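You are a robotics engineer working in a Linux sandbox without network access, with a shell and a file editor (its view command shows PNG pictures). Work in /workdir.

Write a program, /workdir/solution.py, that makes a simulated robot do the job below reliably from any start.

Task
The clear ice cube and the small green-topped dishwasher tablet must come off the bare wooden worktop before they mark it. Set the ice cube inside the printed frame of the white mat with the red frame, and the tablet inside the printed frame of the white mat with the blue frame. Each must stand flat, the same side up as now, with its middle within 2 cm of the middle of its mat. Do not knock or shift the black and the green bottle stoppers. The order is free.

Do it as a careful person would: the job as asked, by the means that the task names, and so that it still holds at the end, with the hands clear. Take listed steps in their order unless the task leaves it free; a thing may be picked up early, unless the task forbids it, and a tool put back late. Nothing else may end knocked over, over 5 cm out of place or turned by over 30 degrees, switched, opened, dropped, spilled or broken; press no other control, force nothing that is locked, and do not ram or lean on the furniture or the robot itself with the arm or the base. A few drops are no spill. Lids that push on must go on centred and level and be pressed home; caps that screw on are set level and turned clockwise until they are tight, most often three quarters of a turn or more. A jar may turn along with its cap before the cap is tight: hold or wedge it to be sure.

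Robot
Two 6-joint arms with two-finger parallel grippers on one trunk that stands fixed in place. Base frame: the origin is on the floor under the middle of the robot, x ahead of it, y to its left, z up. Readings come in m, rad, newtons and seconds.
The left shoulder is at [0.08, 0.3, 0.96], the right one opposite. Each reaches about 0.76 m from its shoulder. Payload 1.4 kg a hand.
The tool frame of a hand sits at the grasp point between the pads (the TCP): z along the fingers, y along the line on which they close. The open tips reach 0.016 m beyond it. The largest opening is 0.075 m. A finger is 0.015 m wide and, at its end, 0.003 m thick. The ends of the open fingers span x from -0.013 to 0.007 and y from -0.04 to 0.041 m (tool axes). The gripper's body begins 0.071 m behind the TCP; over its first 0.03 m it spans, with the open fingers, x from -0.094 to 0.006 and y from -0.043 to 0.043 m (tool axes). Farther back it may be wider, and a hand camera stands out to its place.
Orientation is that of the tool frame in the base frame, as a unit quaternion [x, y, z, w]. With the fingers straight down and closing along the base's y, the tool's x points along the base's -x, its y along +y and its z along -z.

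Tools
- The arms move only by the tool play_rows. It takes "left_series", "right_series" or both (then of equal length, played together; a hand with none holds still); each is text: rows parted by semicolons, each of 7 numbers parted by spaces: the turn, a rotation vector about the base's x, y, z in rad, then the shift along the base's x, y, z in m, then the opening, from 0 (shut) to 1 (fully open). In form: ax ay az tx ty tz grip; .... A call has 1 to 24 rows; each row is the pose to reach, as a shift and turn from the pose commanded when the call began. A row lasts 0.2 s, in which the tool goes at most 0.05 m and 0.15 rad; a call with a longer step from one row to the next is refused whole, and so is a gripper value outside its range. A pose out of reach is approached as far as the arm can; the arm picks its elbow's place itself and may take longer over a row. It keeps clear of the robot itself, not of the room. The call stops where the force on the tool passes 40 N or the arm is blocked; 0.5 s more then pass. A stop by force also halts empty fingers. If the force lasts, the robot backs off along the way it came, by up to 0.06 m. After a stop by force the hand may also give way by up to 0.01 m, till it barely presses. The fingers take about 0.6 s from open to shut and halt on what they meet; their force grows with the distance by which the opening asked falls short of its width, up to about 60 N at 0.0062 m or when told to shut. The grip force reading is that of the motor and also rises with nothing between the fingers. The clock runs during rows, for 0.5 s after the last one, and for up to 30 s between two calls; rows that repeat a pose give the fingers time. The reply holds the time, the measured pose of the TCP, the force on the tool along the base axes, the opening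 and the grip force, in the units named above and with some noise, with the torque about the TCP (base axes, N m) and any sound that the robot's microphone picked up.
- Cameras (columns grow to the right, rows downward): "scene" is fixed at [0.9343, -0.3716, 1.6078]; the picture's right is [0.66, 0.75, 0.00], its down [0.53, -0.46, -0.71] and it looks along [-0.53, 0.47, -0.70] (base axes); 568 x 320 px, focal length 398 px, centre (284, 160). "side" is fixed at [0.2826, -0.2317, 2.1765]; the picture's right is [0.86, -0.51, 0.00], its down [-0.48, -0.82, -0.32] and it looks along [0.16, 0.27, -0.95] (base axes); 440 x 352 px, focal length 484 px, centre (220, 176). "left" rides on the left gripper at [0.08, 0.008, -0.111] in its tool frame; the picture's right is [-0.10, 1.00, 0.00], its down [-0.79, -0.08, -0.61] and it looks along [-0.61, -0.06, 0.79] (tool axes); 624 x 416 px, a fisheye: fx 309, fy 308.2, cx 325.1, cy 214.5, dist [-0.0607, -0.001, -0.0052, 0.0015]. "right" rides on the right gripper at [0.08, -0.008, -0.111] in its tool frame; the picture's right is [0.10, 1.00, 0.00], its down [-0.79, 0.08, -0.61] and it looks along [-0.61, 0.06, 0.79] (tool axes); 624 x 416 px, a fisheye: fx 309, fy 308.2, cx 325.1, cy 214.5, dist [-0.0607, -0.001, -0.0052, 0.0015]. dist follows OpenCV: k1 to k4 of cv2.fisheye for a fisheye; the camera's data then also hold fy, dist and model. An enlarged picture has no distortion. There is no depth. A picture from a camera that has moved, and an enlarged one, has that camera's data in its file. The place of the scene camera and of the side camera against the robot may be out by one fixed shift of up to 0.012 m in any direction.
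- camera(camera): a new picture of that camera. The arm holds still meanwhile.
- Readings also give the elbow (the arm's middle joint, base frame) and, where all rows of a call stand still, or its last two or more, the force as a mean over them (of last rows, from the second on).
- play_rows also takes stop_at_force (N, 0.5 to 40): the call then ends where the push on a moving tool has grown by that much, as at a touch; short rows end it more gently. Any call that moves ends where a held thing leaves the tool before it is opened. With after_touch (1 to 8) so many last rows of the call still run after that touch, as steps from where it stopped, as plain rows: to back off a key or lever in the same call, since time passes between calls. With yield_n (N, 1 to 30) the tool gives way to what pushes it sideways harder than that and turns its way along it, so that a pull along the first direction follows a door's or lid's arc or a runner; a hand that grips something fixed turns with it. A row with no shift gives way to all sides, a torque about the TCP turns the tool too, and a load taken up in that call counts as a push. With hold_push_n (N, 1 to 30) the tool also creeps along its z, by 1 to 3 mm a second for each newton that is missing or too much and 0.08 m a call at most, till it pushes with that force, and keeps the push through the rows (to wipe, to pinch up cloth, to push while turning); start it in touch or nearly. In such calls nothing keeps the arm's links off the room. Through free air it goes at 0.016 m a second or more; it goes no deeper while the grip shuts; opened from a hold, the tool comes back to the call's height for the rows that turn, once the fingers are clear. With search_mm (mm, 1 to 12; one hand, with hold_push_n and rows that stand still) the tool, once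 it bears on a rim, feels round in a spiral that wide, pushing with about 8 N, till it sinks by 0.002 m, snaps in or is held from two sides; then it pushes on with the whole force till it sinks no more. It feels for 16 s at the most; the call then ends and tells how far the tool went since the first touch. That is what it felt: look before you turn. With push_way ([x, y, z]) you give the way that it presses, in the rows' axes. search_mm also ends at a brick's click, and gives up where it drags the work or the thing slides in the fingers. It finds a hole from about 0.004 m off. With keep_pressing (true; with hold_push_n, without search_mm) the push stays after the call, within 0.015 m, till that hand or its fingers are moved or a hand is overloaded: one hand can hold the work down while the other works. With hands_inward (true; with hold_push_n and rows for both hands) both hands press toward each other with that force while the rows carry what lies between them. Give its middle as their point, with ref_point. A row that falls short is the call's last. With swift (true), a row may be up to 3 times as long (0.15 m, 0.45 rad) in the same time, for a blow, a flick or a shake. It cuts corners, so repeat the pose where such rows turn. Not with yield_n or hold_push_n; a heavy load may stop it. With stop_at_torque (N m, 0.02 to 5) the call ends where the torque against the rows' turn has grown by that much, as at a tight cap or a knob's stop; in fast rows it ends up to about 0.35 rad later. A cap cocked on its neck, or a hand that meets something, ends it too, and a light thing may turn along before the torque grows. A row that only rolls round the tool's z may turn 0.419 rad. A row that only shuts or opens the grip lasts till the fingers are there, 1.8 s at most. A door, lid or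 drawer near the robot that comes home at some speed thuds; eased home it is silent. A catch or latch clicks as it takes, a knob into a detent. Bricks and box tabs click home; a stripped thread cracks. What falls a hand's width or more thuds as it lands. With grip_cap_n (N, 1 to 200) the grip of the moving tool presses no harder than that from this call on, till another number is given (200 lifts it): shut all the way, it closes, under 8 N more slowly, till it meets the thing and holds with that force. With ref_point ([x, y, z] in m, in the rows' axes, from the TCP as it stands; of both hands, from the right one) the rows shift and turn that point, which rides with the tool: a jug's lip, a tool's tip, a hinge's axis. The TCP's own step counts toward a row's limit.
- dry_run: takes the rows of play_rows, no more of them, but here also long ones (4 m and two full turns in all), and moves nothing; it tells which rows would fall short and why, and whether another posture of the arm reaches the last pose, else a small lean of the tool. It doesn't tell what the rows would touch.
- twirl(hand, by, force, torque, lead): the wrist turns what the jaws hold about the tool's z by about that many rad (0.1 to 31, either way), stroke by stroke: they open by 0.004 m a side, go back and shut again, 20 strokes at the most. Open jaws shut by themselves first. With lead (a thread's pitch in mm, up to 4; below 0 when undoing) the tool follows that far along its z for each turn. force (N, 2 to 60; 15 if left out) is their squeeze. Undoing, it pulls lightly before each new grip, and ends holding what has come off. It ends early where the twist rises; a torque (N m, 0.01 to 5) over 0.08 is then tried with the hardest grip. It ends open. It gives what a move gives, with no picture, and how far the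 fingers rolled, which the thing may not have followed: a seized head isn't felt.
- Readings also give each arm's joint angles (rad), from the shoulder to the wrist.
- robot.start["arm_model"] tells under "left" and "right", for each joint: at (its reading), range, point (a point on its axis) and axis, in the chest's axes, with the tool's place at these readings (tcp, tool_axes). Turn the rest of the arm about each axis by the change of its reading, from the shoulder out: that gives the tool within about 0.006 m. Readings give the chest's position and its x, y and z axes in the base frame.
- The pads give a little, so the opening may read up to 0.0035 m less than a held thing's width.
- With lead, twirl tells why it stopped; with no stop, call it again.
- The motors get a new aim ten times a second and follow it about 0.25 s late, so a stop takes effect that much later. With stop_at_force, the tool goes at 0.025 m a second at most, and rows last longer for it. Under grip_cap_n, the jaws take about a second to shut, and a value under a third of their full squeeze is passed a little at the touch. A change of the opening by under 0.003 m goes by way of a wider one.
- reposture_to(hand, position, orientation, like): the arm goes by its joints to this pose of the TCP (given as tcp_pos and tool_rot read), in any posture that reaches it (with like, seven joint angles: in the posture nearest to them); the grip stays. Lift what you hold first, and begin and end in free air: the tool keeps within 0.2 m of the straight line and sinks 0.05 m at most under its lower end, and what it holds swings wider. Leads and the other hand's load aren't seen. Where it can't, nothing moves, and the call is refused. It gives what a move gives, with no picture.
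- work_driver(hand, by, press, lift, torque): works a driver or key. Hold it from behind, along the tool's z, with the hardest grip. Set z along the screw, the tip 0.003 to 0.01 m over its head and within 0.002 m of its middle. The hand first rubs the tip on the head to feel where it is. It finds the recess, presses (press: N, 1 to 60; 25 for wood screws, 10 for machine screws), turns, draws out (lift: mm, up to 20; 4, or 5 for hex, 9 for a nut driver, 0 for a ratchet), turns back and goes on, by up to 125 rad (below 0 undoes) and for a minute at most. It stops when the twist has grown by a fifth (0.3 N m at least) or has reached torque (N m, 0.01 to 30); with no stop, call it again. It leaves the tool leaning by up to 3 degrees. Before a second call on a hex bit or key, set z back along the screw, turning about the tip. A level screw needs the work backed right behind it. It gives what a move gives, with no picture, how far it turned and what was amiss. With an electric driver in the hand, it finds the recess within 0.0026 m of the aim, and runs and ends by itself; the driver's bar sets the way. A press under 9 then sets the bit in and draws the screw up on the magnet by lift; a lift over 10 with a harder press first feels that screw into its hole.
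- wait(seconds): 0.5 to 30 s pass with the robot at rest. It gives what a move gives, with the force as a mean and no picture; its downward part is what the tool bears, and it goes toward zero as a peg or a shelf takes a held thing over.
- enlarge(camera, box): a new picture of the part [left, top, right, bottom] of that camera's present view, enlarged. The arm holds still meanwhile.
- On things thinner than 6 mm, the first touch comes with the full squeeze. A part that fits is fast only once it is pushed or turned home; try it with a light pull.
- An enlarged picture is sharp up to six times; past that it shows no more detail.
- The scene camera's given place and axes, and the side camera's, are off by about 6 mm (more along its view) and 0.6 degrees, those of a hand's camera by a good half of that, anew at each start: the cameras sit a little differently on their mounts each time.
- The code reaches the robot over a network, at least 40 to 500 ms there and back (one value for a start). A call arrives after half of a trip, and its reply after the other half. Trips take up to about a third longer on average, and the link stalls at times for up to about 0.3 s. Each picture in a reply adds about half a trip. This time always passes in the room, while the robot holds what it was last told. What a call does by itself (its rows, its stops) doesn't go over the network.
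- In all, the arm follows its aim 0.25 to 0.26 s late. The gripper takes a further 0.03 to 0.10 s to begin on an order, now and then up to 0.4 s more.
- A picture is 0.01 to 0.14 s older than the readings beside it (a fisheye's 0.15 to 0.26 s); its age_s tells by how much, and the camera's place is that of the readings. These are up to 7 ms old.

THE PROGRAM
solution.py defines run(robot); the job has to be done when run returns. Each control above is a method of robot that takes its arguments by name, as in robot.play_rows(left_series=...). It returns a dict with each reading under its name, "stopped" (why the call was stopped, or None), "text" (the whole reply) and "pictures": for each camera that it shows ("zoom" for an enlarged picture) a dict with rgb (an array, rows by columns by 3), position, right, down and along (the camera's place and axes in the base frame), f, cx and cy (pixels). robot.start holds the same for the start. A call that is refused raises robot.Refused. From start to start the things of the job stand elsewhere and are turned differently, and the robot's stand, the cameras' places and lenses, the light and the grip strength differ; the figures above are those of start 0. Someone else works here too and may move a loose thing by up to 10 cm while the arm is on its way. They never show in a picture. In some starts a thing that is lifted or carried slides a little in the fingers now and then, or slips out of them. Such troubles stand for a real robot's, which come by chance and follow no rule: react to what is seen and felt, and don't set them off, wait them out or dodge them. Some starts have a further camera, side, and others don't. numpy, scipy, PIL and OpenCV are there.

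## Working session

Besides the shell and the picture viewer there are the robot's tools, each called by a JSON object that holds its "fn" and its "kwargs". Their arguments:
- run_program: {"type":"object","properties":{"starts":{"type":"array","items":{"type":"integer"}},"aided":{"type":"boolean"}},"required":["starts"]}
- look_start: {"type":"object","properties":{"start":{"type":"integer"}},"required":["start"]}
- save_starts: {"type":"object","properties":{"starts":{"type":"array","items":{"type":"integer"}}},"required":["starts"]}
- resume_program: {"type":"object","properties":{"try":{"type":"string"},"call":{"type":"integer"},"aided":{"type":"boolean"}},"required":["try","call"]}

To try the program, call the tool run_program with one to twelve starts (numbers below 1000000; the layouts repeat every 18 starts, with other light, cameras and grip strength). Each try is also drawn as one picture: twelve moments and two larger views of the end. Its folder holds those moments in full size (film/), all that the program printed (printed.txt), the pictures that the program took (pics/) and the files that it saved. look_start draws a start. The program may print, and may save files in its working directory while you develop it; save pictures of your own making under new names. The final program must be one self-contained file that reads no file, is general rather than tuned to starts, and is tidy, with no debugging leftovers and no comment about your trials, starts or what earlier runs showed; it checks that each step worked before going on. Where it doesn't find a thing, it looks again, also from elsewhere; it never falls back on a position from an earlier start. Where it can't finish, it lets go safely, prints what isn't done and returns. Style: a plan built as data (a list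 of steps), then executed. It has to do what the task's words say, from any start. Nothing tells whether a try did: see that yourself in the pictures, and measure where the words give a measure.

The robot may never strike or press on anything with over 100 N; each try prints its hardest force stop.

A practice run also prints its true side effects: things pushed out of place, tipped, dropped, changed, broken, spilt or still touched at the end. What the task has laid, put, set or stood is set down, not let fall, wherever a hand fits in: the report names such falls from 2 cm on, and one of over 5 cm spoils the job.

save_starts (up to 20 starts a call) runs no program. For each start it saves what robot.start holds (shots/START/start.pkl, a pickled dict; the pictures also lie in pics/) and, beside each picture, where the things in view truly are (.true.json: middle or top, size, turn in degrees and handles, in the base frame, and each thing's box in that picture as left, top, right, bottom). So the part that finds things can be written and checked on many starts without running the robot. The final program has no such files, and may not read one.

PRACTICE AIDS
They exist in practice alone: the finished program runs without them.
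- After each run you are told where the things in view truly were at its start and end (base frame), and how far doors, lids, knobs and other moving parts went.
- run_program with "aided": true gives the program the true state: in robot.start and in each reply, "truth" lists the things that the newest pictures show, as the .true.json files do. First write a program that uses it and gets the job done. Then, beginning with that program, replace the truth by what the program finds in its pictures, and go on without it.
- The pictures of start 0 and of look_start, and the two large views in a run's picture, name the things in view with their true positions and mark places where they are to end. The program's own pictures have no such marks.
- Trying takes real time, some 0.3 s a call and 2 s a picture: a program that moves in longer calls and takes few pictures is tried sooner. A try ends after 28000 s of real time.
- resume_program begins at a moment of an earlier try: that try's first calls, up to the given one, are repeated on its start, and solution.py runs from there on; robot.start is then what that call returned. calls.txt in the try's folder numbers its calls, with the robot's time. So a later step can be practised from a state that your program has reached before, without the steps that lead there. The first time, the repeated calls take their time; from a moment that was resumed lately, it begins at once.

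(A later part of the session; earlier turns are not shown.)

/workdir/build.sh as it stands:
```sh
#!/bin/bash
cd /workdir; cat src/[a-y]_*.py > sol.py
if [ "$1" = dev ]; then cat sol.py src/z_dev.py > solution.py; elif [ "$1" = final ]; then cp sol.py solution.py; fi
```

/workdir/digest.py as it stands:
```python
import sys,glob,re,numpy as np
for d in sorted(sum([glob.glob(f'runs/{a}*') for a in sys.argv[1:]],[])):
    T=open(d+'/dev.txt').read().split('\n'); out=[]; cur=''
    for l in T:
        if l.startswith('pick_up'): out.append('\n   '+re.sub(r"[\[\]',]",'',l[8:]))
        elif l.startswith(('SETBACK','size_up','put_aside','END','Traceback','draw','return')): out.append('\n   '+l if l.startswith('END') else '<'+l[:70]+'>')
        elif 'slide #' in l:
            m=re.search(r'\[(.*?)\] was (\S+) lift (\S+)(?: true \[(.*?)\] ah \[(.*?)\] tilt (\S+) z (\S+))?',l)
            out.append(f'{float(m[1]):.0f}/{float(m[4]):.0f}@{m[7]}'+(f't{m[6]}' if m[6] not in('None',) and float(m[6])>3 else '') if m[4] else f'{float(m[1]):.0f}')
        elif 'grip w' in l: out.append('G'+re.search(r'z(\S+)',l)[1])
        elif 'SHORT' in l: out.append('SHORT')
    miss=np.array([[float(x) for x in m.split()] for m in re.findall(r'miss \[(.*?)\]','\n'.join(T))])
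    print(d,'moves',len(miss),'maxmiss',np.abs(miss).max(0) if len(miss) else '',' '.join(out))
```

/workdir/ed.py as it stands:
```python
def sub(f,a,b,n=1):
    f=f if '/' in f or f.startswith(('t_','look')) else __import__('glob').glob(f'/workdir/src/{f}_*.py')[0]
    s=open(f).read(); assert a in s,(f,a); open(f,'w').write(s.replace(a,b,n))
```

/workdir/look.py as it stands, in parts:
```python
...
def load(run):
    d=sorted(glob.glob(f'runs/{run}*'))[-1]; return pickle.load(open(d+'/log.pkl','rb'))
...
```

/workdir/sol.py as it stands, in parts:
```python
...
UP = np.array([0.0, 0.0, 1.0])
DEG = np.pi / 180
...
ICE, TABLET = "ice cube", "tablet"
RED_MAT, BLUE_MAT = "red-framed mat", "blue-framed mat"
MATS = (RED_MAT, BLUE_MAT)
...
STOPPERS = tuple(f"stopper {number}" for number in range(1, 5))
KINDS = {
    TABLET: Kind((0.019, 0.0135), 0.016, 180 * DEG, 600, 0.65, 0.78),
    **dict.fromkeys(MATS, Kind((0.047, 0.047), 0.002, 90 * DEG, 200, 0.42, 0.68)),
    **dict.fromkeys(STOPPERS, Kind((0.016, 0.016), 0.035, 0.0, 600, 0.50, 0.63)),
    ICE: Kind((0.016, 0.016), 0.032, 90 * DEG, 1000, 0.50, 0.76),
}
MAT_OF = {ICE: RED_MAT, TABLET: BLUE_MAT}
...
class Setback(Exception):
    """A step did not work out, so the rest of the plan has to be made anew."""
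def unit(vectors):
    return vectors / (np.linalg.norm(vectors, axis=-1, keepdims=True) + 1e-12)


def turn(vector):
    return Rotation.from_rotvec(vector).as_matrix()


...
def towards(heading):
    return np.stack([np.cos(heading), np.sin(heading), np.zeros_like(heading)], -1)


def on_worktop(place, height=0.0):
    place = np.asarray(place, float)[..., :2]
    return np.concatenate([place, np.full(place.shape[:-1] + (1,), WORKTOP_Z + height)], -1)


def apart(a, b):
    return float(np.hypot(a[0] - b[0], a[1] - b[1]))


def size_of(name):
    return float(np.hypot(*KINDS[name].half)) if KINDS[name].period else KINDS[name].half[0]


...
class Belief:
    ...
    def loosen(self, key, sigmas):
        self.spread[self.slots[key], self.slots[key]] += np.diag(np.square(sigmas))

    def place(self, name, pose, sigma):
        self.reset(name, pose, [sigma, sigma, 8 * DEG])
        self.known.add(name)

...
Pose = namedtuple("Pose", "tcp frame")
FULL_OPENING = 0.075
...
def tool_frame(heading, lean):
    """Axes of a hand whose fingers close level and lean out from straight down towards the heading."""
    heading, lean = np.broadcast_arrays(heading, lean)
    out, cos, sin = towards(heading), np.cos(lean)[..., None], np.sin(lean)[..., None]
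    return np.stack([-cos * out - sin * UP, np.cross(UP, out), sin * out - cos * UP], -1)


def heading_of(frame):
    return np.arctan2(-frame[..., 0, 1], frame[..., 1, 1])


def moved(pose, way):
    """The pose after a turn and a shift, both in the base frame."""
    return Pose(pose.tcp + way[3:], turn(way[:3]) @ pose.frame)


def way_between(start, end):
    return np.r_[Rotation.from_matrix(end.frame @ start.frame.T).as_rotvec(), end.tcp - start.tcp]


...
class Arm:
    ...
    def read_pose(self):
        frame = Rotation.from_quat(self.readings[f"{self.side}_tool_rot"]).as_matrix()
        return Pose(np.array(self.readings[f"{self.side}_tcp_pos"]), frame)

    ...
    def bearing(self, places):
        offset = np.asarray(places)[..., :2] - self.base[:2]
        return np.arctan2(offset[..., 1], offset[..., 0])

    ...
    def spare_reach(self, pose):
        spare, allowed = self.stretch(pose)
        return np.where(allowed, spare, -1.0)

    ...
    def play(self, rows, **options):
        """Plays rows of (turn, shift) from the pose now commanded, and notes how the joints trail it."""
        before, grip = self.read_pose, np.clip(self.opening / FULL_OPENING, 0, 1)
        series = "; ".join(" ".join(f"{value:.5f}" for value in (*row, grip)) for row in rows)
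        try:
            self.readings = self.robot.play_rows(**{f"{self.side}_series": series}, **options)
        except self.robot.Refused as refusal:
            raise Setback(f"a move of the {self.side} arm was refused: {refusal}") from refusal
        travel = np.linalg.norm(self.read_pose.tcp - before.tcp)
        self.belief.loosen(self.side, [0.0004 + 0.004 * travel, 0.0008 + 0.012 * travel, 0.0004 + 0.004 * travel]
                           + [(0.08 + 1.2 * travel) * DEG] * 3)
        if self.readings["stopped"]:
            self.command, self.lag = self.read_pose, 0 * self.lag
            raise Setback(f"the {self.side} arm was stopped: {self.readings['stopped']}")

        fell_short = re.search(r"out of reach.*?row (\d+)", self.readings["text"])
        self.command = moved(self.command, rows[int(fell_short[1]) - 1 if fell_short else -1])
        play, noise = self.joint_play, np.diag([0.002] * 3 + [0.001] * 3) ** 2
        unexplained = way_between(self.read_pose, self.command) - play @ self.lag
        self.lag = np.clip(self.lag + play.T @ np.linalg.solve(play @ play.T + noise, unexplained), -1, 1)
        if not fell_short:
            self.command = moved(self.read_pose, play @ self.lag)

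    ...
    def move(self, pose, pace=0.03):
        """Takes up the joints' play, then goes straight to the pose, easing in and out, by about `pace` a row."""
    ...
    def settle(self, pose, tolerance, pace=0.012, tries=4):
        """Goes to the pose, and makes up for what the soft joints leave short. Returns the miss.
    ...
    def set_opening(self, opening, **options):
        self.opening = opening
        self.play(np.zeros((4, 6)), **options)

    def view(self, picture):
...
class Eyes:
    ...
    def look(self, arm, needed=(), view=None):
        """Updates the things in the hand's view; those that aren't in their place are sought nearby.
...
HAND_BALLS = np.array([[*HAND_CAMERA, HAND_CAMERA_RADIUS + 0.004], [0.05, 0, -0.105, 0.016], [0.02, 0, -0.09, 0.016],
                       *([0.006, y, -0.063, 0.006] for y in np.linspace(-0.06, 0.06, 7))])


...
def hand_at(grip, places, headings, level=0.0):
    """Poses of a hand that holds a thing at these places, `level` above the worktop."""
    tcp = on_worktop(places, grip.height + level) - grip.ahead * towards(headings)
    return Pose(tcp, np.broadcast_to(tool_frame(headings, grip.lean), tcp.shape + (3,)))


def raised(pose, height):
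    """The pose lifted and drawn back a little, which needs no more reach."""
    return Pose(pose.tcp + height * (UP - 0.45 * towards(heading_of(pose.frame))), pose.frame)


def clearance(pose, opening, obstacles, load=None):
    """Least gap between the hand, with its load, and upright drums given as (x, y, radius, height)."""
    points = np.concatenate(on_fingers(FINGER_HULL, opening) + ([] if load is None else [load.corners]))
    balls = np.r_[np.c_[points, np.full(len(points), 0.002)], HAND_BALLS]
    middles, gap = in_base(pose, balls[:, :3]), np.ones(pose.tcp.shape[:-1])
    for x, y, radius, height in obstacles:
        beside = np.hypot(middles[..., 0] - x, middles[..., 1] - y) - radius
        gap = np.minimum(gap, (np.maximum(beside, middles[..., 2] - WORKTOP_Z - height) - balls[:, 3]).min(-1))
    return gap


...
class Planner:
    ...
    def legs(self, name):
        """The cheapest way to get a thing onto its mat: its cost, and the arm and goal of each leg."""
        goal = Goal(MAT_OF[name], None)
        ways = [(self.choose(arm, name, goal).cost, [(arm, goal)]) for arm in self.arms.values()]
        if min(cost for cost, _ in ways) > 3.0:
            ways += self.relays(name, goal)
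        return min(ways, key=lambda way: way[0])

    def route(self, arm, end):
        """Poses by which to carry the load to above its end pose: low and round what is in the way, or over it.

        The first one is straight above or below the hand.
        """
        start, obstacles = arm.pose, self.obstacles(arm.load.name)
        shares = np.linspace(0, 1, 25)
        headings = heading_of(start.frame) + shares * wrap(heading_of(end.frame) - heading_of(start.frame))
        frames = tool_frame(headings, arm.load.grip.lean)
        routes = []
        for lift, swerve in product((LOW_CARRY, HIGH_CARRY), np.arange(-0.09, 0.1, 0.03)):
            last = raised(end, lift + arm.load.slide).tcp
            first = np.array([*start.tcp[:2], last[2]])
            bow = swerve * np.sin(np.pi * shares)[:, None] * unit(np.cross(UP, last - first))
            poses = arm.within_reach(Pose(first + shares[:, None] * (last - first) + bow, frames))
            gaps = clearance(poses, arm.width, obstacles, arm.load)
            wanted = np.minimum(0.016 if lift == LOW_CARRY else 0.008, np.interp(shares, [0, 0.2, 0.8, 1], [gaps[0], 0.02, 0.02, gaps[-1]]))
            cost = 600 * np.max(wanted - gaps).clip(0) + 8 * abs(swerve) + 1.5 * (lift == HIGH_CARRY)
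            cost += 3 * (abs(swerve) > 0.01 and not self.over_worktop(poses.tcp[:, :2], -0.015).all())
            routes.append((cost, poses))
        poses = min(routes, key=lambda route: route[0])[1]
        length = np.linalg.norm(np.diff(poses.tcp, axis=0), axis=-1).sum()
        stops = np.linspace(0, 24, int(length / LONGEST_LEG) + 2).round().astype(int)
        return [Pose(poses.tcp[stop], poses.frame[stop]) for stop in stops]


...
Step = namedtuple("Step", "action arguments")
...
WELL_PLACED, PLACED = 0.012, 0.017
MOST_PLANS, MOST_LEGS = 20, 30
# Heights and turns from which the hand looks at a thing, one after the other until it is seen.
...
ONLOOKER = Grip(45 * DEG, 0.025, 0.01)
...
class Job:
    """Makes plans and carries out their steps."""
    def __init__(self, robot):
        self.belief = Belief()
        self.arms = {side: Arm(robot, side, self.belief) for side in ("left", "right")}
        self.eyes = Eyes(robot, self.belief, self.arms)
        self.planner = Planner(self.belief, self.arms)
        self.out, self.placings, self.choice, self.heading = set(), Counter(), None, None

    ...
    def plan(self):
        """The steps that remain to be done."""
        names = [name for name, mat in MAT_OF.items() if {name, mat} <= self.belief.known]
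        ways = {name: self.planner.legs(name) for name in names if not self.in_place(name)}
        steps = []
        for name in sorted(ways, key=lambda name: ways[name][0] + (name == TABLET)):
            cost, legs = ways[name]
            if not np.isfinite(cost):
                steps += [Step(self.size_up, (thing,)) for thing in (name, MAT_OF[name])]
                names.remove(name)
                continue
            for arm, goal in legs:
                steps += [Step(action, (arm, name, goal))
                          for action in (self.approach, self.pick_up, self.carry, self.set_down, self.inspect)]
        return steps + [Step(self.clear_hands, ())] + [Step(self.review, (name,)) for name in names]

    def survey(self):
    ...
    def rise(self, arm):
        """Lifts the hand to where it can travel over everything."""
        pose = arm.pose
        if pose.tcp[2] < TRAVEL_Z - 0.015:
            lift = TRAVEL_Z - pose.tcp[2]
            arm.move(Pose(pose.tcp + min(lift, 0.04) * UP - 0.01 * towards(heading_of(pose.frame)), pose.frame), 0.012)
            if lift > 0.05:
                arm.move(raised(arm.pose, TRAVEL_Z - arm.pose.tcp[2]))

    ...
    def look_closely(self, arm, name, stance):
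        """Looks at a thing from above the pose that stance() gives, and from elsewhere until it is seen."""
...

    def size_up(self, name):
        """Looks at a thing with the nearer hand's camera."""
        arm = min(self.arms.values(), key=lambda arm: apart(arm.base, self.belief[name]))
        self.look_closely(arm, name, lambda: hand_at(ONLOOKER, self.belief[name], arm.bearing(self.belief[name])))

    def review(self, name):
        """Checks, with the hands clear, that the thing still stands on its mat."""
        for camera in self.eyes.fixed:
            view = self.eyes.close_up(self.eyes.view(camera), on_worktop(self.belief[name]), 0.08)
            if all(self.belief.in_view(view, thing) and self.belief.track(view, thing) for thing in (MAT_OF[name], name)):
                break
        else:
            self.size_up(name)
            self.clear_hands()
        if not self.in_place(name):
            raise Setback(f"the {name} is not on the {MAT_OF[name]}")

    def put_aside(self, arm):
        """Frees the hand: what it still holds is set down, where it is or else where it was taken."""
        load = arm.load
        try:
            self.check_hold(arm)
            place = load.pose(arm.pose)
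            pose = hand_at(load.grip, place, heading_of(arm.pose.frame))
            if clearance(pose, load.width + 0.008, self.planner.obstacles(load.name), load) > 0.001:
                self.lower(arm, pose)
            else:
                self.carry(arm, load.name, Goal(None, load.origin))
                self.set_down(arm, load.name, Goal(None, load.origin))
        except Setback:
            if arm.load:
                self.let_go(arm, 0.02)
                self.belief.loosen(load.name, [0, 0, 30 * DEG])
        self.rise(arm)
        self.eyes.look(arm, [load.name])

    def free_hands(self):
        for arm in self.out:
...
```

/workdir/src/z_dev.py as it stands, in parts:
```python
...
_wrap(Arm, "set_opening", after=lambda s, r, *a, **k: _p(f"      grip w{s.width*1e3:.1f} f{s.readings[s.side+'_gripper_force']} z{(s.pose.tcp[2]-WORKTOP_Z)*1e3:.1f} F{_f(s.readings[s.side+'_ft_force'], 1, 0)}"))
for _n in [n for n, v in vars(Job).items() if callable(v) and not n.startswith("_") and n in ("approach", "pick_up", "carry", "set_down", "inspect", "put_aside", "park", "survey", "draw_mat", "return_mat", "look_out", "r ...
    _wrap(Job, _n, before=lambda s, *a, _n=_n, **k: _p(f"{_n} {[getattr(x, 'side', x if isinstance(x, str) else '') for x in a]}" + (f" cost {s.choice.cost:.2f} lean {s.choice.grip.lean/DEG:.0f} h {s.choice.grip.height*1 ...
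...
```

```bash
cd /workdir && cat > /tmp/e.py <<'E'
import sys; sys.path.insert(0,'/workdir')
from ed import sub
sub('e','''def moved(pose, way):''','''def ahead_of(frame):
    """The level direction in which the fingers lean; it fades as they come to point straight down."""
    ahead = frame[..., 2] * [1, 1, 0]
    return ahead / np.maximum(np.linalg.norm(ahead, axis=-1, keepdims=True), 0.3)


def moved(pose, way):''')
sub('e','''        self.opening = opening
        self.play(np.zeros((4, 6)), **options)
''','''        """Works the fingers with the joints at ease, so that the hand doesn't creep meanwhile."""
        ease = way_between(self.command, self.read_pose)
        self.play([ease / 2, ease])
        self.opening = opening
        self.play(np.zeros((4, 6)), **options)
''')
sub('e','''        travel = np.linalg.norm(self.read_pose.tcp - before.tcp)
''','''        travel = np.linalg.norm(way_between(before, self.read_pose) * np.repeat([0.25, 1], 3))
''')
sub('g','0.45 * towards(heading_of(pose.frame))','0.45 * ahead_of(pose.frame)')
sub('h','0.01 * towards(heading_of(pose.frame))','0.01 * ahead_of(pose.frame)')
sub('g','''                       *([0.006, y, -0.063, 0.006] for y in np.linspace(-0.06, 0.06, 7))])
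''','''                       *([0.006, y, -0.063, 0.006] for y in np.linspace(-0.06, 0.06, 7)),
                       *([x, y, -0.086, 0.018] for x in (-0.08, -0.055, -0.03) for y in (-0.028, 0.028))])
# What lies too far to be worked on is drawn in with a fingertip, to this distance from the arm's base.
EASY_REACH, STROKE_LEAN, LONGEST_STROKE = 0.675, 67 * DEG, 0.04
''')
sub('g','''def clearance(''','''def fingertip_at(point, heading, roll):
    """Pose of the open hand, rolled on its side where it reaches farthest, with its lower fingertip at the point."""
    frame = tool_frame(heading, STROKE_LEAN) @ turn(roll * UP)
    return Pose(point - frame @ [0.001, -np.sign(frame[2, 1]) * (FULL_OPENING / 2 + 0.002), 0.015], frame)


def clearance(''')
sub('g','''    def route(self''','''    def stroke(self, arm, name, end):
        """The hand's pose at the start of a stroke that slides a thing towards `end`, and the way from there."""
        place, heading = self.belief[name], arm.bearing(self.belief[name])
        way = on_worktop(end) - on_worktop(place)
        way *= min(1.0, LONGEST_STROKE / np.linalg.norm(way))
        near_side = -unit(way) * np.sign(way @ towards(heading))
        touch = on_worktop(place, KINDS[name].height) + (KINDS[name].half[1] - 0.012) * near_side
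        obstacles, options = self.obstacles(name), []
        for roll in (-np.pi / 2, np.pi / 2):
            pose = fingertip_at(touch, heading, roll)
            along = Pose(pose.tcp + np.outer(np.linspace(0, 1, 5), way), pose.frame)
            options.append((clearance(along, FULL_OPENING, obstacles).min(), pose))
        gap, pose = max(options, key=lambda option: option[0])
        in_the_way = [other for other in self.belief.known - {name}
                      if apart(self.belief[other], place) > size_of(name) - 0.02
                      and apart(self.belief[other], place + way) < size_of(other) + size_of(name) - 0.008]
        if gap < 0.003 or in_the_way or arm.spare_reach(pose) < -0.005:
            raise Setback(f"no fingertip can slide the {name}")
        return pose, way

    def route(self''')
sub('h','''            if not np.isfinite(cost):
                steps += [Step(self.size_up, (thing,)) for thing in (name, MAT_OF[name])]
                names.remove(name)
                continue
''','''            if not np.isfinite(cost):
                steps += [Step(self.draw_in, (thing,)) for thing in (name, MAT_OF[name])]
                names.remove(name)
                continue
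''')
sub('h','''        return steps + [Step(self.clear_hands, ())] + [Step(self.review, (name,)) for name in names]
''','''        steps += [Step(self.push_back, (MAT_OF[name],)) for name in names if MAT_OF[name] in self.homes]
        return steps + [Step(self.clear_hands, ())] + [Step(self.review, (name,)) for name in names]
''')
sub('h','''    def size_up(self, name):
        """Looks at a thing with the nearer hand's camera."""
        arm = min(self.arms.values(), key=lambda arm: apart(arm.base, self.belief[name]))
        self.look_closely(arm, name, lambda: hand_at(ONLOOKER, self.belief[name], arm.bearing(self.belief[name])))
''','''    def size_up(self, name):
        """Looks at a thing with the nearer hand's camera. Returns that arm."""
        arm = min(self.arms.values(), key=lambda arm: apart(arm.base, self.belief[name]))
        self.look_closely(arm, name, lambda: hand_at(ONLOOKER, self.belief[name], arm.bearing(self.belief[name])))
        return arm

    def slide_to(self, arm, name, end, tolerance):
        """Presses a fingertip on a thing and slides it over the worktop, stroke by stroke."""
        self.look_closely(arm, name, lambda: self.planner.stroke(arm, name, end)[0])
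        for _ in range(MOST_STROKES):
            for lift in (0.03, 0.01):
                arm.settle(raised(self.planner.stroke(arm, name, end)[0], lift), 0.004, tries=3)
                if name not in self.eyes.look(arm, [name]):
                    raise Setback(f"the hand's camera doesn't show the {name}")
            pose, way = self.planner.stroke(arm, name, end)
            arm.move(Pose(pose.tcp - PRESS_DEPTH * UP, turn(3 * DEG * np.cross(UP, ahead_of(pose.frame))) @ pose.frame), 0.005)
            pressing = arm.pose
            arm.move(Pose(pressing.tcp + way, pressing.frame), 0.005)
            self.belief.shift(name, (arm.pose.tcp - pressing.tcp) * [1, 1, 0], [0.012, 0.012, 6 * DEG])
            arm.move(Pose(arm.pose.tcp + (PRESS_DEPTH + 0.012) * UP, pose.frame), 0.008)
            if name in self.eyes.look(arm, [name]) and apart(self.belief[name], end) < tolerance:
                return self.rise(arm)
        raise Setback(f"the {name} doesn't follow the fingertip")

    def draw_in(self, name):
        """Draws a thing or a mat nearer if it is too far away to be worked on."""
        arm = self.size_up(name)
        if apart(arm.base, self.belief[name]) > EASY_REACH + 0.015:
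            if name in MATS:
                self.homes.setdefault(name, self.belief[name])
            self.slide_to(arm, name, arm.base + EASY_REACH * towards(arm.bearing(self.belief[name])), 0.012)

    def push_back(self, mat):
        """Returns a mat that was drawn in to its place."""
        if apart(self.belief[mat], self.homes[mat]) > 0.03:
            self.slide_to(self.size_up(mat), mat, self.homes[mat], 0.025)
''')
sub('h','self.out, self.placings, self.choice, self.heading = set(), Counter(), None, None','self.out, self.placings, self.homes = set(), Counter(), {}\n        self.choice, self.heading = None, None')
sub('h','MOST_PLANS, MOST_LEGS = 20, 30','MOST_PLANS, MOST_LEGS, MOST_STROKES = 20, 30, 5\nPRESS_DEPTH = 0.016')
sub('d','''    def place(self''','''    def shift(self, name, way, sigmas):
        """Notes that a thing was slid this way; what stands on a mat goes with it."""
        for thing in self.known:
            if thing != name and name in MATS and apart(self[thing], self[name]) < KINDS[name].half[0]:
                self.shift(thing, way, sigmas)
        self.mean[self.slots[name]] += way
        self.loosen(name, sigmas)

    def place(self''')
sub('z','"review", "size_up")]','"review", "size_up", "draw_in", "push_back")]')
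E
python3 /tmp/e.py && ./build.sh dev && python3 t_plan.py 3 0 11 16 && python3 - <<'E'
from sol import *
import pickle
LAY=pickle.load(open('layouts.pkl','rb'))
class R: pass
r=R(); r.start=pickle.load(open('shots/3/start.pkl','rb')); j=Job(r); arm=j.arms['left']
for k,v in LAY[3].items(): j.belief.place({'green stopper':STOPPERS[0],'black stopper':STOPPERS[1]}.get(k,k),v,0.001)
end=arm.base + EASY_REACH * towards(arm.bearing(j.belief[RED_MAT]))
for _ in range(3):
    p,w=j.planner.stroke(arm,RED_MAT,end); print(p.tcp,p.frame.round(2),w,arm.spare_reach(p),clearance(Pose(p.tcp+w,p.frame),0.075,j.planner.obstacles(RED_MAT))); j.belief.shift(RED_MAT,w,[0,0,0])
print((turn(3 * DEG * np.cross(UP, ahead_of(p.frame))) @ p.frame)[:,2],p.frame[:,2]); print(j.planner.legs(ICE)[0]); print([s.action.__name__ for s in j.plan()])
E
```

```text
3 ice inf | tab 6.9 l l50 ah5 tw278 op64 r16/24 g9/49 via [0.63 0.02] r l52 ah6 tw90 op64 r15/52 g102/158 1.6s
0 ice 0.2 l l40 ah4 tw0 op58 r28/130 g30/111 | tab 2.2 l l54 ah6 tw180 op53 r111/12 g30/16 0.8s
11 ice 2.6 l l56 ah6 tw-8 op58 r10/160 g19/25 | tab 0.4 l l44 ah5 tw0 op53 r106/27 g128/89 0.9s
16 ice 0.0 l l38 ah4 tw90 op58 r37/97 g26/70 | tab 2.0 r l48 ah5 tw8 op53 r47/167 g10/104 1.0s
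[0.80278435 0.2473947  0.95422091] [[-0.07 -0.39  0.92]
 [-1.    0.03 -0.07]
 [-0.   -0.92 -0.39]] [-0.03989667  0.00287326  0.        ] 0.003199940808849222 0.03159206390101992
[0.76288768 0.25026796 0.95422091] [[-0.07 -0.39  0.92]
 [-1.    0.03 -0.07]
 [-0.   -0.92 -0.39]] [-0.03989667  0.00287326  0.        ] 0.04242732252639836 0.029386710202745123
[0.72299101 0.25314122 0.95422091] [[-0.07 -0.39  0.92]
 [-1.    0.03 -0.07]
 [-0.   -0.92 -0.39]] [-0.02315033  0.00166723  0.        ] 0.08151698985475292 0.029386710202745123
[ 0.89647227 -0.06456171 -0.43837115] [ 0.91812699 -0.06612123 -0.39073113]
4.102996853362347
['approach', 'pick_up', 'carry', 'set_down', 'inspect', 'approach', 'pick_up', 'carry', 'set_down', 'inspect', 'approach', 'pick_up', 'carry', 'set_down', 'inspect', 'clear_hands', 'review', 'review']
```

{"fn": "run_program", "kwargs": {"starts": [3], "aided": true}}

```text
start 3: the program ran to its end; ended at 777 s after 586 calls; force stops 0; side effects: beer mat was pushed out of place; picture: runs/014_start3/film.png
truly, at the start (base frame, m): ice cube middle [0.619, 0.181, 0.926], turned 76.0 degrees; beer mat middle [0.836, 0.244, 0.911], turned 73.0 degrees; dishwasher tablet middle [0.621, 0.127, 0.918], turned 14.0 degrees; beer mat middle [0.647, -0.082, 0.911], turned -94.0 degrees; bottle stopper middle [0.802, 0.027, 0.927], turned 28.0 degrees; bottle stopper middle [0.955, -0.073, 0.927], turned -96.0 degrees
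truly, at the end (base frame, m): ice cube middle [0.765, 0.239, 0.928], turned 85.0 degrees; beer mat middle [0.773, 0.242, 0.911], turned 73.0 degrees; dishwasher tablet middle [0.647, -0.086, 0.92], turned -35.0 degrees; beer mat middle [0.647, -0.082, 0.911], turned -94.0 degrees; bottle stopper middle [0.802, 0.027, 0.927], turned 28.0 degrees; bottle stopper middle [0.955, -0.073, 0.927], turned -96.0 degrees
truly, parts that move: top left service counter drawer slides from 0 (shut) to 475 (open) mm: -0 at the start, -0 to -0 on the way, -0 at the end; spray bottle trigger turns from 0 (shut) to 20 (open) degrees: -0 at the start, -0 to -0 on the way, -0 at the end; second left service counter drawer slides from 0 (shut) to 475 (open) mm: 0 at the start, 0 to 0 on the way, 0 at the end
Setback: the tablet is not where it was.
Setback: the red-framed mat doesn't follow the fingertip.
Setback: the ice cube has slid to the fingertips.
Setback: the left arm was stopped: stopped in row 9 (left hand): the held thing left the tool; the commanded pose is now the measured one.
Setback: the ice cube has slid to the fingertips.
Setback: the ice cube has slid to the fingertips.
Setback: the ice cube has slid to the fingertips.
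Setback: the ice cube is not where it was.
Setback: the ice cube has slid to the fingertips.
Setback: the ice cube has slid to the fingertips.
Setback: the ice cube has slid to the fingertips.
Setback: the ice cube is not where it was.
Setback: the ice cube has slid to the fingertips.
Setback: the ice cube has slid to the fingertips.
Setback: the ice cube has slid to the fingertips.
Setback: no fingertip can slide the red-framed mat.
Setback: the ice cube has slid to the fingertips.
Setback: no fingertip can slide the red-framed mat.
Setback: no fingertip can slide the red-framed mat.
Setback: no fingertip can slide the red-framed mat.
The ice cube stands on the red-framed mat.
The tablet stands on the blue-framed mat.
```

```bash
cd /workdir && python3 digest.py 014; grep -n "draw_in\|push_back" runs/014_start3/dev.txt; awk '/^draw_in/{f=1} f{print; n++} n>95{exit}' runs/014_start3/dev.txt | grep -v mount | cut -c1-170
```

```text
runs/014_start3 moves 243 maxmiss [132.9   9.3  15.4] 
   left tablet  cost 3.62 lean 52 h 19 ah 6 tw 278 op 64 <SETBACK the tablet is not where it was> 
   left tablet  cost 7.14 lean 54 h 21 ah 17 tw 16 op 53 G19.3 -2/0@13 -2/1@15 -3/2@14 -2/1@18 -3/0@17 -4/3@12 -3/2@17 G17.2 <draw_in ['ice cube']> <size_up ['ice cube']> <draw_in ['red-framed mat']> <size_up ['red-framed mat']> <SETBACK the red-framed mat doesn't follow the fingertip> 
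   left ice cube  cost 5.01 lean 58 h 31 ah 17 tw 270 op 58 G28.8 -0/1@17 0/0@18 0/0@18 -0/1@17 17/1@17 <SETBACK the ice cube has slid to the fingertips> <put_aside ['left']> G32.1 
   left ice cube  cost 5.48 lean 58 h 31 ah 17 tw 270 op 58 G30.6 11/1@14 <SETBACK the left arm was stopped: stopped in row 9 (left hand): the he> <put_aside ['left']> <SETBACK the ice cube slipped out of the fingers> G68.1 
   left ice cube  cost 5.42 lean 58 h 31 ah 17 tw 270 op 58 G34.6 8/0@12t91 23/0@24t91 <SETBACK the ice cube has slid to the fingertips> <put_aside ['left']> G36.4 
   left ice cube  cost 5.57 lean 58 h 31 ah 17 tw 270 op 58 G39.9 4/0@20t90 <SETBACK the ice cube has slid to the fingertips> <put_aside ['left']> G41.6 
   left ice cube  cost 5.90 lean 58 h 31 ah 17 tw 270 op 58 G35.2 13/0@18t90 <SETBACK the ice cube has slid to the fingertips> <put_aside ['left']> G37.3 
   left ice cube  cost 5.85 lean 58 h 31 ah 17 tw 270 op 58 <SETBACK the ice cube is not where it was> 
   left ice cube  cost 5.57 lean 58 h 31 ah 17 tw 0 op 58 G28.4 -4/-0@14t85 20/-2@22t85 <SETBACK the ice cube has slid to the fingertips> <put_aside ['left']> G32.6 
   left ice cube  cost 5.59 lean 58 h 31 ah 17 tw 0 op 58 G34.0 8/1@12t91 -2/0@27t90 23/-2@19t91 <SETBACK the ice cube has slid to the fingertips> <put_aside ['left']> G33.5 
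   left ice cube  cost 6.04 lean 58 h 31 ah 17 tw 0 op 58 G36.8 2/0@13t91 28/-4@23t90 <SETBACK the ice cube has slid to the fingertips> <put_aside ['left']> G37.6 
   left ice cube  cost 6.13 lean 58 h 31 ah 17 tw 0 op 58 <SETBACK the ice cube is not where it was> 
   left ice cube  cost 6.13 lean 58 h 31 ah 17 tw 0 op 58 G31.5 20/0@16t90 <SETBACK the ice cube has slid to the fingertips> <put_aside ['left']> G32.4 
   left ice cube  cost 5.94 lean 58 h 31 ah 17 tw 0 op 58 G34.9 18/1@17t90 <SETBACK the ice cube has slid to the fingertips> <put_aside ['left']> G34.8 
   left ice cube  cost 5.96 lean 58 h 31 ah 17 tw 0 op 58 G40.6 15/-2@21t90 <SETBACK the ice cube has slid to the fingertips> <put_aside ['left']> G40.8 
   left ice cube  cost 5.96 lean 58 h 31 ah 17 tw 0 op 58 G28.5 12/1@14t91 0/0@33t90 G28.8 <size_up ['red-framed mat']> <SETBACK no fingertip can slide the red-framed mat> 
   left ice cube  cost 7.29 lean 58 h 31 ah 17 tw 0 op 58 G30.9 15/-5@19t91 <SETBACK the ice cube has slid to the fingertips> <put_aside ['left']> G30.2 
   left ice cube  cost 6.23 lean 58 h 31 ah 17 tw 0 op 58 G31.1 6/-1@17t90 2/1@25t90 G32.9 <size_up ['red-framed mat']> <SETBACK no fingertip can slide the red-framed mat> <size_up ['red-framed mat']> <SETBACK no fingertip can slide the red-framed mat> <size_up ['red-framed mat']> <SETBACK no fingertip can slide the red-framed mat> 
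   END t=777.0 calls=586 cpu=62
64:draw_in ['ice cube']
68:draw_in ['red-framed mat']
447:push_back ['red-framed mat']
507:push_back ['red-framed mat']
512:push_back ['red-framed mat']
517:push_back ['red-framed mat']
draw_in ['ice cube']
size_up ['ice cube']
      t101 move->[569 197 110] miss [-5.2 1.6 -6.7][-0.0 0.7 -0.6] F[5 -2 0] w74.4 r61 
    look e=[4.3 2.8 -1.1][-0.9 0.1 2.4] #71: tablt 0.90 [-0.8 5.3]-1; red-t 0.71 [-1.7 7.1]0; bluet 0.75 [-1.7 6.2]0; stop1 0.86 [0.5 6.0]; ice e 0.94 [-3.5 7.5]1
draw_in ['red-framed mat']
size_up ['red-framed mat']
      t105 move->[786 254 110] miss [132.9 -9.3 -4.3][0.1 -0.0 0.2] F[-6 -1 -2] w74.4 r2 
    look e=[3.7 3.1 -1.0][-0.8 0.1 2.2] #74: red-t 0.84 [-3.0 7.3]0; stop1 0.88 [-0.2 6.2]; ice e 0.88 [-3.5 7.5]1
      t110 move->[762 257 129] miss [2.0 -2.9 -2.9][0.7 0.5 0.7] F[-3 0 1] w74.4 r22 
    look e=[-0.4 4.0 2.6][-0.6 -0.7 2.3] #76: red-t 0.99 [-0.1 3.5]-0
      t113 move->[789 253 74] miss [-1.1 -0.8 -3.1][0.0 0.4 -0.1] F[-10 -1 -0] w74.4 r11 
    look e=[-0.4 4.6 2.5][-0.6 -0.7 2.2] #78: red-t 0.99 [-0.0 3.5]-0
      t116 move->[798 252 54] miss [1.4 -0.2 -2.0][0.0 0.3 0.1] F[-10 0 -0] w74.4 r8 
    look e=[-0.4 5.0 2.6][-0.6 -0.7 2.2] #80: red-t 0.99 [-0.0 3.6]-0
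      t119 move->[803 252 28] miss [-0.8 -0.2 -15.2][0.1 2.0 -0.1] F[-5 0 2] w74.3 r1 
      t122 move->[764 256 43] miss [-4.3 -0.2 0.8][-0.1 0.4 0.2] F[8 -1 -1] w74.4 r37 
      t124 move->[768 256 71] miss [0.8 -0.9 6.7][0.0 -1.0 0.0] F[-1 -1 -3] w74.4 r32 
    look e=[-0.4 5.7 2.6][-0.6 -0.7 2.2] #84: red-t 0.99 [0.2 6.7]-0
      t126 move->[778 255 74] miss [2.4 -0.3 -4.6][0.1 0.0 -0.1] F[-7 -0 -0] w74.4 r23 
      t128 move->[778 255 74] miss [1.5 0.2 0.9][-0.0 -0.4 0.1] F[-11 0 -1] w74.4 r23 
    look e=[-1.5 4.6 2.6][-0.6 -0.7 2.3] #87: red-t 0.99 [0.3 5.1]-0
      t130 move->[787 254 54] miss [-1.0 -1.6 -0.4][-0.0 -0.0 -0.5] F[-4 -0 2] w74.4 r18 
    look e=[-1.8 4.6 2.5][-0.6 -0.6 2.3] #89: red-t 0.99 [0.5 4.5]-0
      t132 move->[791 253 28] miss [-2.8 0.0 -15.2][0.0 1.8 0.0] F[-9 0 1] w74.3 r10 
      t136 move->[755 257 43] miss [-3.0 -0.1 0.9][-0.0 0.4 0.2] F[8 -1 -0] w74.3 r47 
      t138 move->[758 257 71] miss [1.4 -0.5 9.3][0.1 -1.6 -0.1] F[9 -0 -2] w74.4 r43 
    look e=[-1.8 5.6 2.5][-0.7 -0.6 2.3] #93: red-t 0.99 [0.4 8.1]0
      t140 move->[763 256 74] miss [2.7 0.9 -0.8][0.0 -0.4 0.0] F[1 -0 -1] w74.4 r38 
    look e=[-2.2 4.4 2.8][-0.6 -0.6 2.3] #95: red-t 0.99 [0.5 7.1]-0
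      t142 move->[772 255 54] miss [2.2 -0.7 3.0][0.1 -1.0 -0.1] F[-7 -0 1] w74.4 r34 
    look e=[-2.7 4.2 2.6][-0.6 -0.6 2.3] #97: red-t 0.99 [0.7 6.0]-0
      t145 move->[777 254 28] miss [-3.8 -0.7 -15.4][0.1 2.2 -0.1] F[-8 0 2] w74.3 r25 
      t148 move->[741 259 44] miss [-3.8 0.1 1.0][-0.2 0.5 -0.1] F[8 -0 0] w74.3 r61 
      t150 move->[745 259 71] miss [0.3 -0.9 3.8][0.1 -0.6 0.2] F[1 -1 -2] w74.4 r55 
    look e=[-2.8 5.2 2.5][-0.6 -0.6 2.3] #101: red-t 0.99 [0.5 8.6]-1
      t152 move->[751 257 74] miss [1.2 -0.7 -2.5][0.3 -0.0 -0.0] F[-8 0 -1] w74.4 r49 
    look e=[-3.6 3.9 2.7][-0.6 -0.5 2.4] #103: red-t 0.99 [0.8 6.3]-1
      t155 move->[760 255 54] miss [-0.1 -1.3 -0.3][0.1 -0.5 0.0] F[-5 1 1] w74.4 r43 
    look e=[-3.8 4.2 2.7][-0.6 -0.5 2.3] #105: red-t 0.99 [1.0 5.9]-1
      t158 move->[765 254 28] miss [-2.4 0.8 -15.3][-0.1 2.1 -0.2] F[-8 2 2] w74.3 r38 
      t161 move->[728 259 44] miss [-3.8 -0.2 1.2][0.1 0.4 -0.1] F[6 -0 -0] w74.3 r74 
      t163 move->[732 259 70] miss [1.1 -0.6 6.4][-0.2 -0.9 -0.0] F[-0 -0 -1] w74.4 r69 
    look e=[-3.8 4.9 2.6][-0.6 -0.5 2.4] #109: red-t 0.99 [0.2 9.3]-1
      t165 move->[736 258 74] miss [2.4 -0.3 1.5][0.0 -0.6 -0.1] F[-12 0 -1] w74.4 r64 
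    look e=[-4.3 4.3 2.7][-0.6 -0.5 2.4] #111: red-t 0.99 [0.6 7.6]-1
      t167 move->[745 256 54] miss [0.2 -0.6 -0.4][0.1 -0.4 -0.1] F[-7 1 -1] w74.4 r58 
    look e=[-4.5 3.8 2.6][-0.6 -0.5 2.4] #113: red-t 0.99 [0.7 7.0]-1
      t170 move->[750 256 28] miss [-3.2 -0.8 -15.3][0.2 2.1 -0.1] F[-7 -0 2] w74.3 r52 
      t173 move->[714 264 43] miss [-3.5 0.9 1.3][-0.2 0.6 0.1] F[6 -1 1] w74.3 r88 
      t175 move->[717 263 70] miss [2.2 -1.4 8.5][-0.0 -1.2 0.1] F[-1 0 -2] w74.4 r83 
    look e=[-4.5 4.5 2.5][-0.6 -0.4 2.4] #117: red-t 0.99 [1.1 9.5]-0
SETBACK the red-framed mat doesn't follow the fingertip
approach ['left', 'ice cube', '']
      t179 move->[705 265 90] miss [0.7 -0.9 1.1][0.2 -0.3 -0.2] F[6 0 -1] w74.4 r85 
      t184 move->[565 199 116] miss [-1.5 2.1 -2.9][0.3 -0.3 0.2] F[5 -0 1] w74.4 r126 
    look e=[1.0 4.3 0.8][-0.7 0.4 2.3] #121: tablt 0.92 [1.5 2.1]-1; red-t 0.74 [0.3 4.1]-1; bluet 0.49 [-0.3 3.0]-0; stop1 0.69 [1.3 1.8]; ice e 0.97 [-0.0 5.0]0
pick_up ['left', 'ice cube', ''] cost 5.01 lean 58 h 31 ah 17 tw 270 op 58
      t189 move->[583 195 75] miss [0.9 -1.0 0.7][-0.9 0.1 -0.5] F[-0 1 2] w62.5 r134 
    look e=[1.2 4.5 0.7][-0.7 0.4 2.3] #124: tablt 0.92 [1.2 2.1]-1; stop1 0.54 [1.4 1.6]; ice e 0.72 [-0.1 5.0]0
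      t192 move->[600 191 37] miss [2.5 -2.1 6.3][-0.2 -0.7 -0.2] F[-3 0 0] w57.9 r137 
      t194 move->[600 191 37] miss [0.7 1.9 1.7][0.1 -0.5 0.3] F[-2 1 0] w57.9 r134 
    look e=[0.9 4.0 0.3][-0.7 0.4 2.3] #128: ice e 0.83 [0.0 5.0]0
      t196 move->[603 190 31] miss [0.9 -1.3 0.9][-0.3 -0.3 0.1] F[-0 0 2] w57.9 r134 
      grip w31.4 f15.9 z28.8 F[4 -2 2]
      t202 move->[594 192 45] miss [2.0 -0.2 6.6][-0.3 -1.0 -0.1] F[5 -1 -0] w31.4 r136 
      t204 move->[594 192 45] miss [1.3 -1.2 -1.6][-0.1 0.2 -0.1] F[3 -1 -1] w31.4 r137 
carry ['left', 'ice cube', '']
    slide #135 [-0.5] was 0 lift 18 true [0.6] ah [1.9] tilt 0 z 17 f15.6
    look e=[0.9 4.0 0.3][-0.7 0.4 2.3] #135: 
      t206 move->[623 205 47] miss [2.9 1.9 -0.5][-0.1 0.0 0.4] F[-4 0 -1] w31.4 r113 
    slide #138 [0.0] was 0 lift 18 true [0.5] ah [2.1] tilt 0 z 18 f15.5
    look e=[0.9 4.0 0.3][-0.7 0.4 2.3] #138: 
      t210 move->[650 214 47] miss [-0.1 -2.1 -0.1][-0.1 -0.1 -0.6] F[-5 -0 -1] w31.4 r87 
    slide #141 [0.0] was 0 lift 18 true [0.1] ah [1.8] tilt 0 z 18 f16.2
    look e=[0.9 4.0 0.3][-0.7 0.4 2.3] #141: 
      t212 move->[680 227 47] miss [-0.5 -0.2 -0.3][-0.2 -0.0 -0.4] F[-0 1 0] w31.4 r61 
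    slide #144 [-0.5] was 0 lift 18 true [1.3] ah [1.2] tilt 0 z 17 f15.9
    look e=[0.9 4.0 0.3][-0.7 0.4 2.3] #144: 
      t215 move->[710 238 47] miss [-1.4 -0.6 0.2][-0.2 -0.2 -0.5] F[8 -0 2] w31.4 r33 
    slide #147 [17.0] was 0 lift 18 true [0.8] ah [1.9] tilt 0 z 17 f15.6
SETBACK the ice cube has slid to the fingertips
put_aside ['left']
      t218 move->[711 238 35] miss [-0.0 -2.3 3.9][0.0 -0.3 -0.1] F[-9 0 -1] w31.4 r38 
      grip w58.7 f0.1 z32.1 F[-3 0 -2]
      t223 move->[701 241 72] miss [-3.5 -0.3 2.2][0.0 0.0 0.2] F[-0 -0 -2] w58.7 r31 
      t224 move->[695 242 90] miss [0.4 -0.2 -3.8][0.1 0.5 -0.1] F[9 -2 1] w58.7 r32 
    look e=[2.2 2.3 0.1][-0.5 0.6 2.3] #154: red-t 0.59 [0.4 3.9]-1; stop1 0.90 [1.9 1.3]; ice e 0.81 [-0.9 6.5]0
approach ['left', 'ice cube', '']
      t228 move->[674 241 118] miss [-1.5 -0.6 -4.7][0.1 0.3 -0.0] F[7 2 2] w75.1 r36 
    look e=[2.2 4.7 0.3][-0.6 0.4 2.2] #157: red-t 0.67 [0.0 3.5]-0; stop1 0.88 [2.0 1.2]; ice e 0.75 [-1.1 5.9]0
pick_up ['left', 'ice cube', ''] cost 5.48 lean 58 h 31 ah 17 tw 270 op 58
      t232 move->[692 239 77] miss [0.9 0.4 -2.4][-0.2 0.4 -0.1] F[-3 0 -0] w58.3 r41 
    look e=[1.8 5.2 -0.1][-0.6 0.4 2.2] #160: red-t 0.56 [0.6 4.0]-0; stop1 0.84 [2.3 1.2]; ice e 0.85 [-1.4 6.1]-0
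      t234 move->[709 238 39] miss [1.9 -1.0 1.6][-0.1 -0.1 -0.2] F[-7 2 -1] w58.3 r40 
    look e=[1.8 5.2 -0.1][-0.6 0.4 2.2] #164: ice e!REJ 0.09 [-1.4 6.1]-0; ice c MISSED
      t237 move->[712 238 33] miss [-1.6 -0.8 -3.7][-0.0 0.5 -0.0] F[-1 -0 0] w58.3 r37 
```

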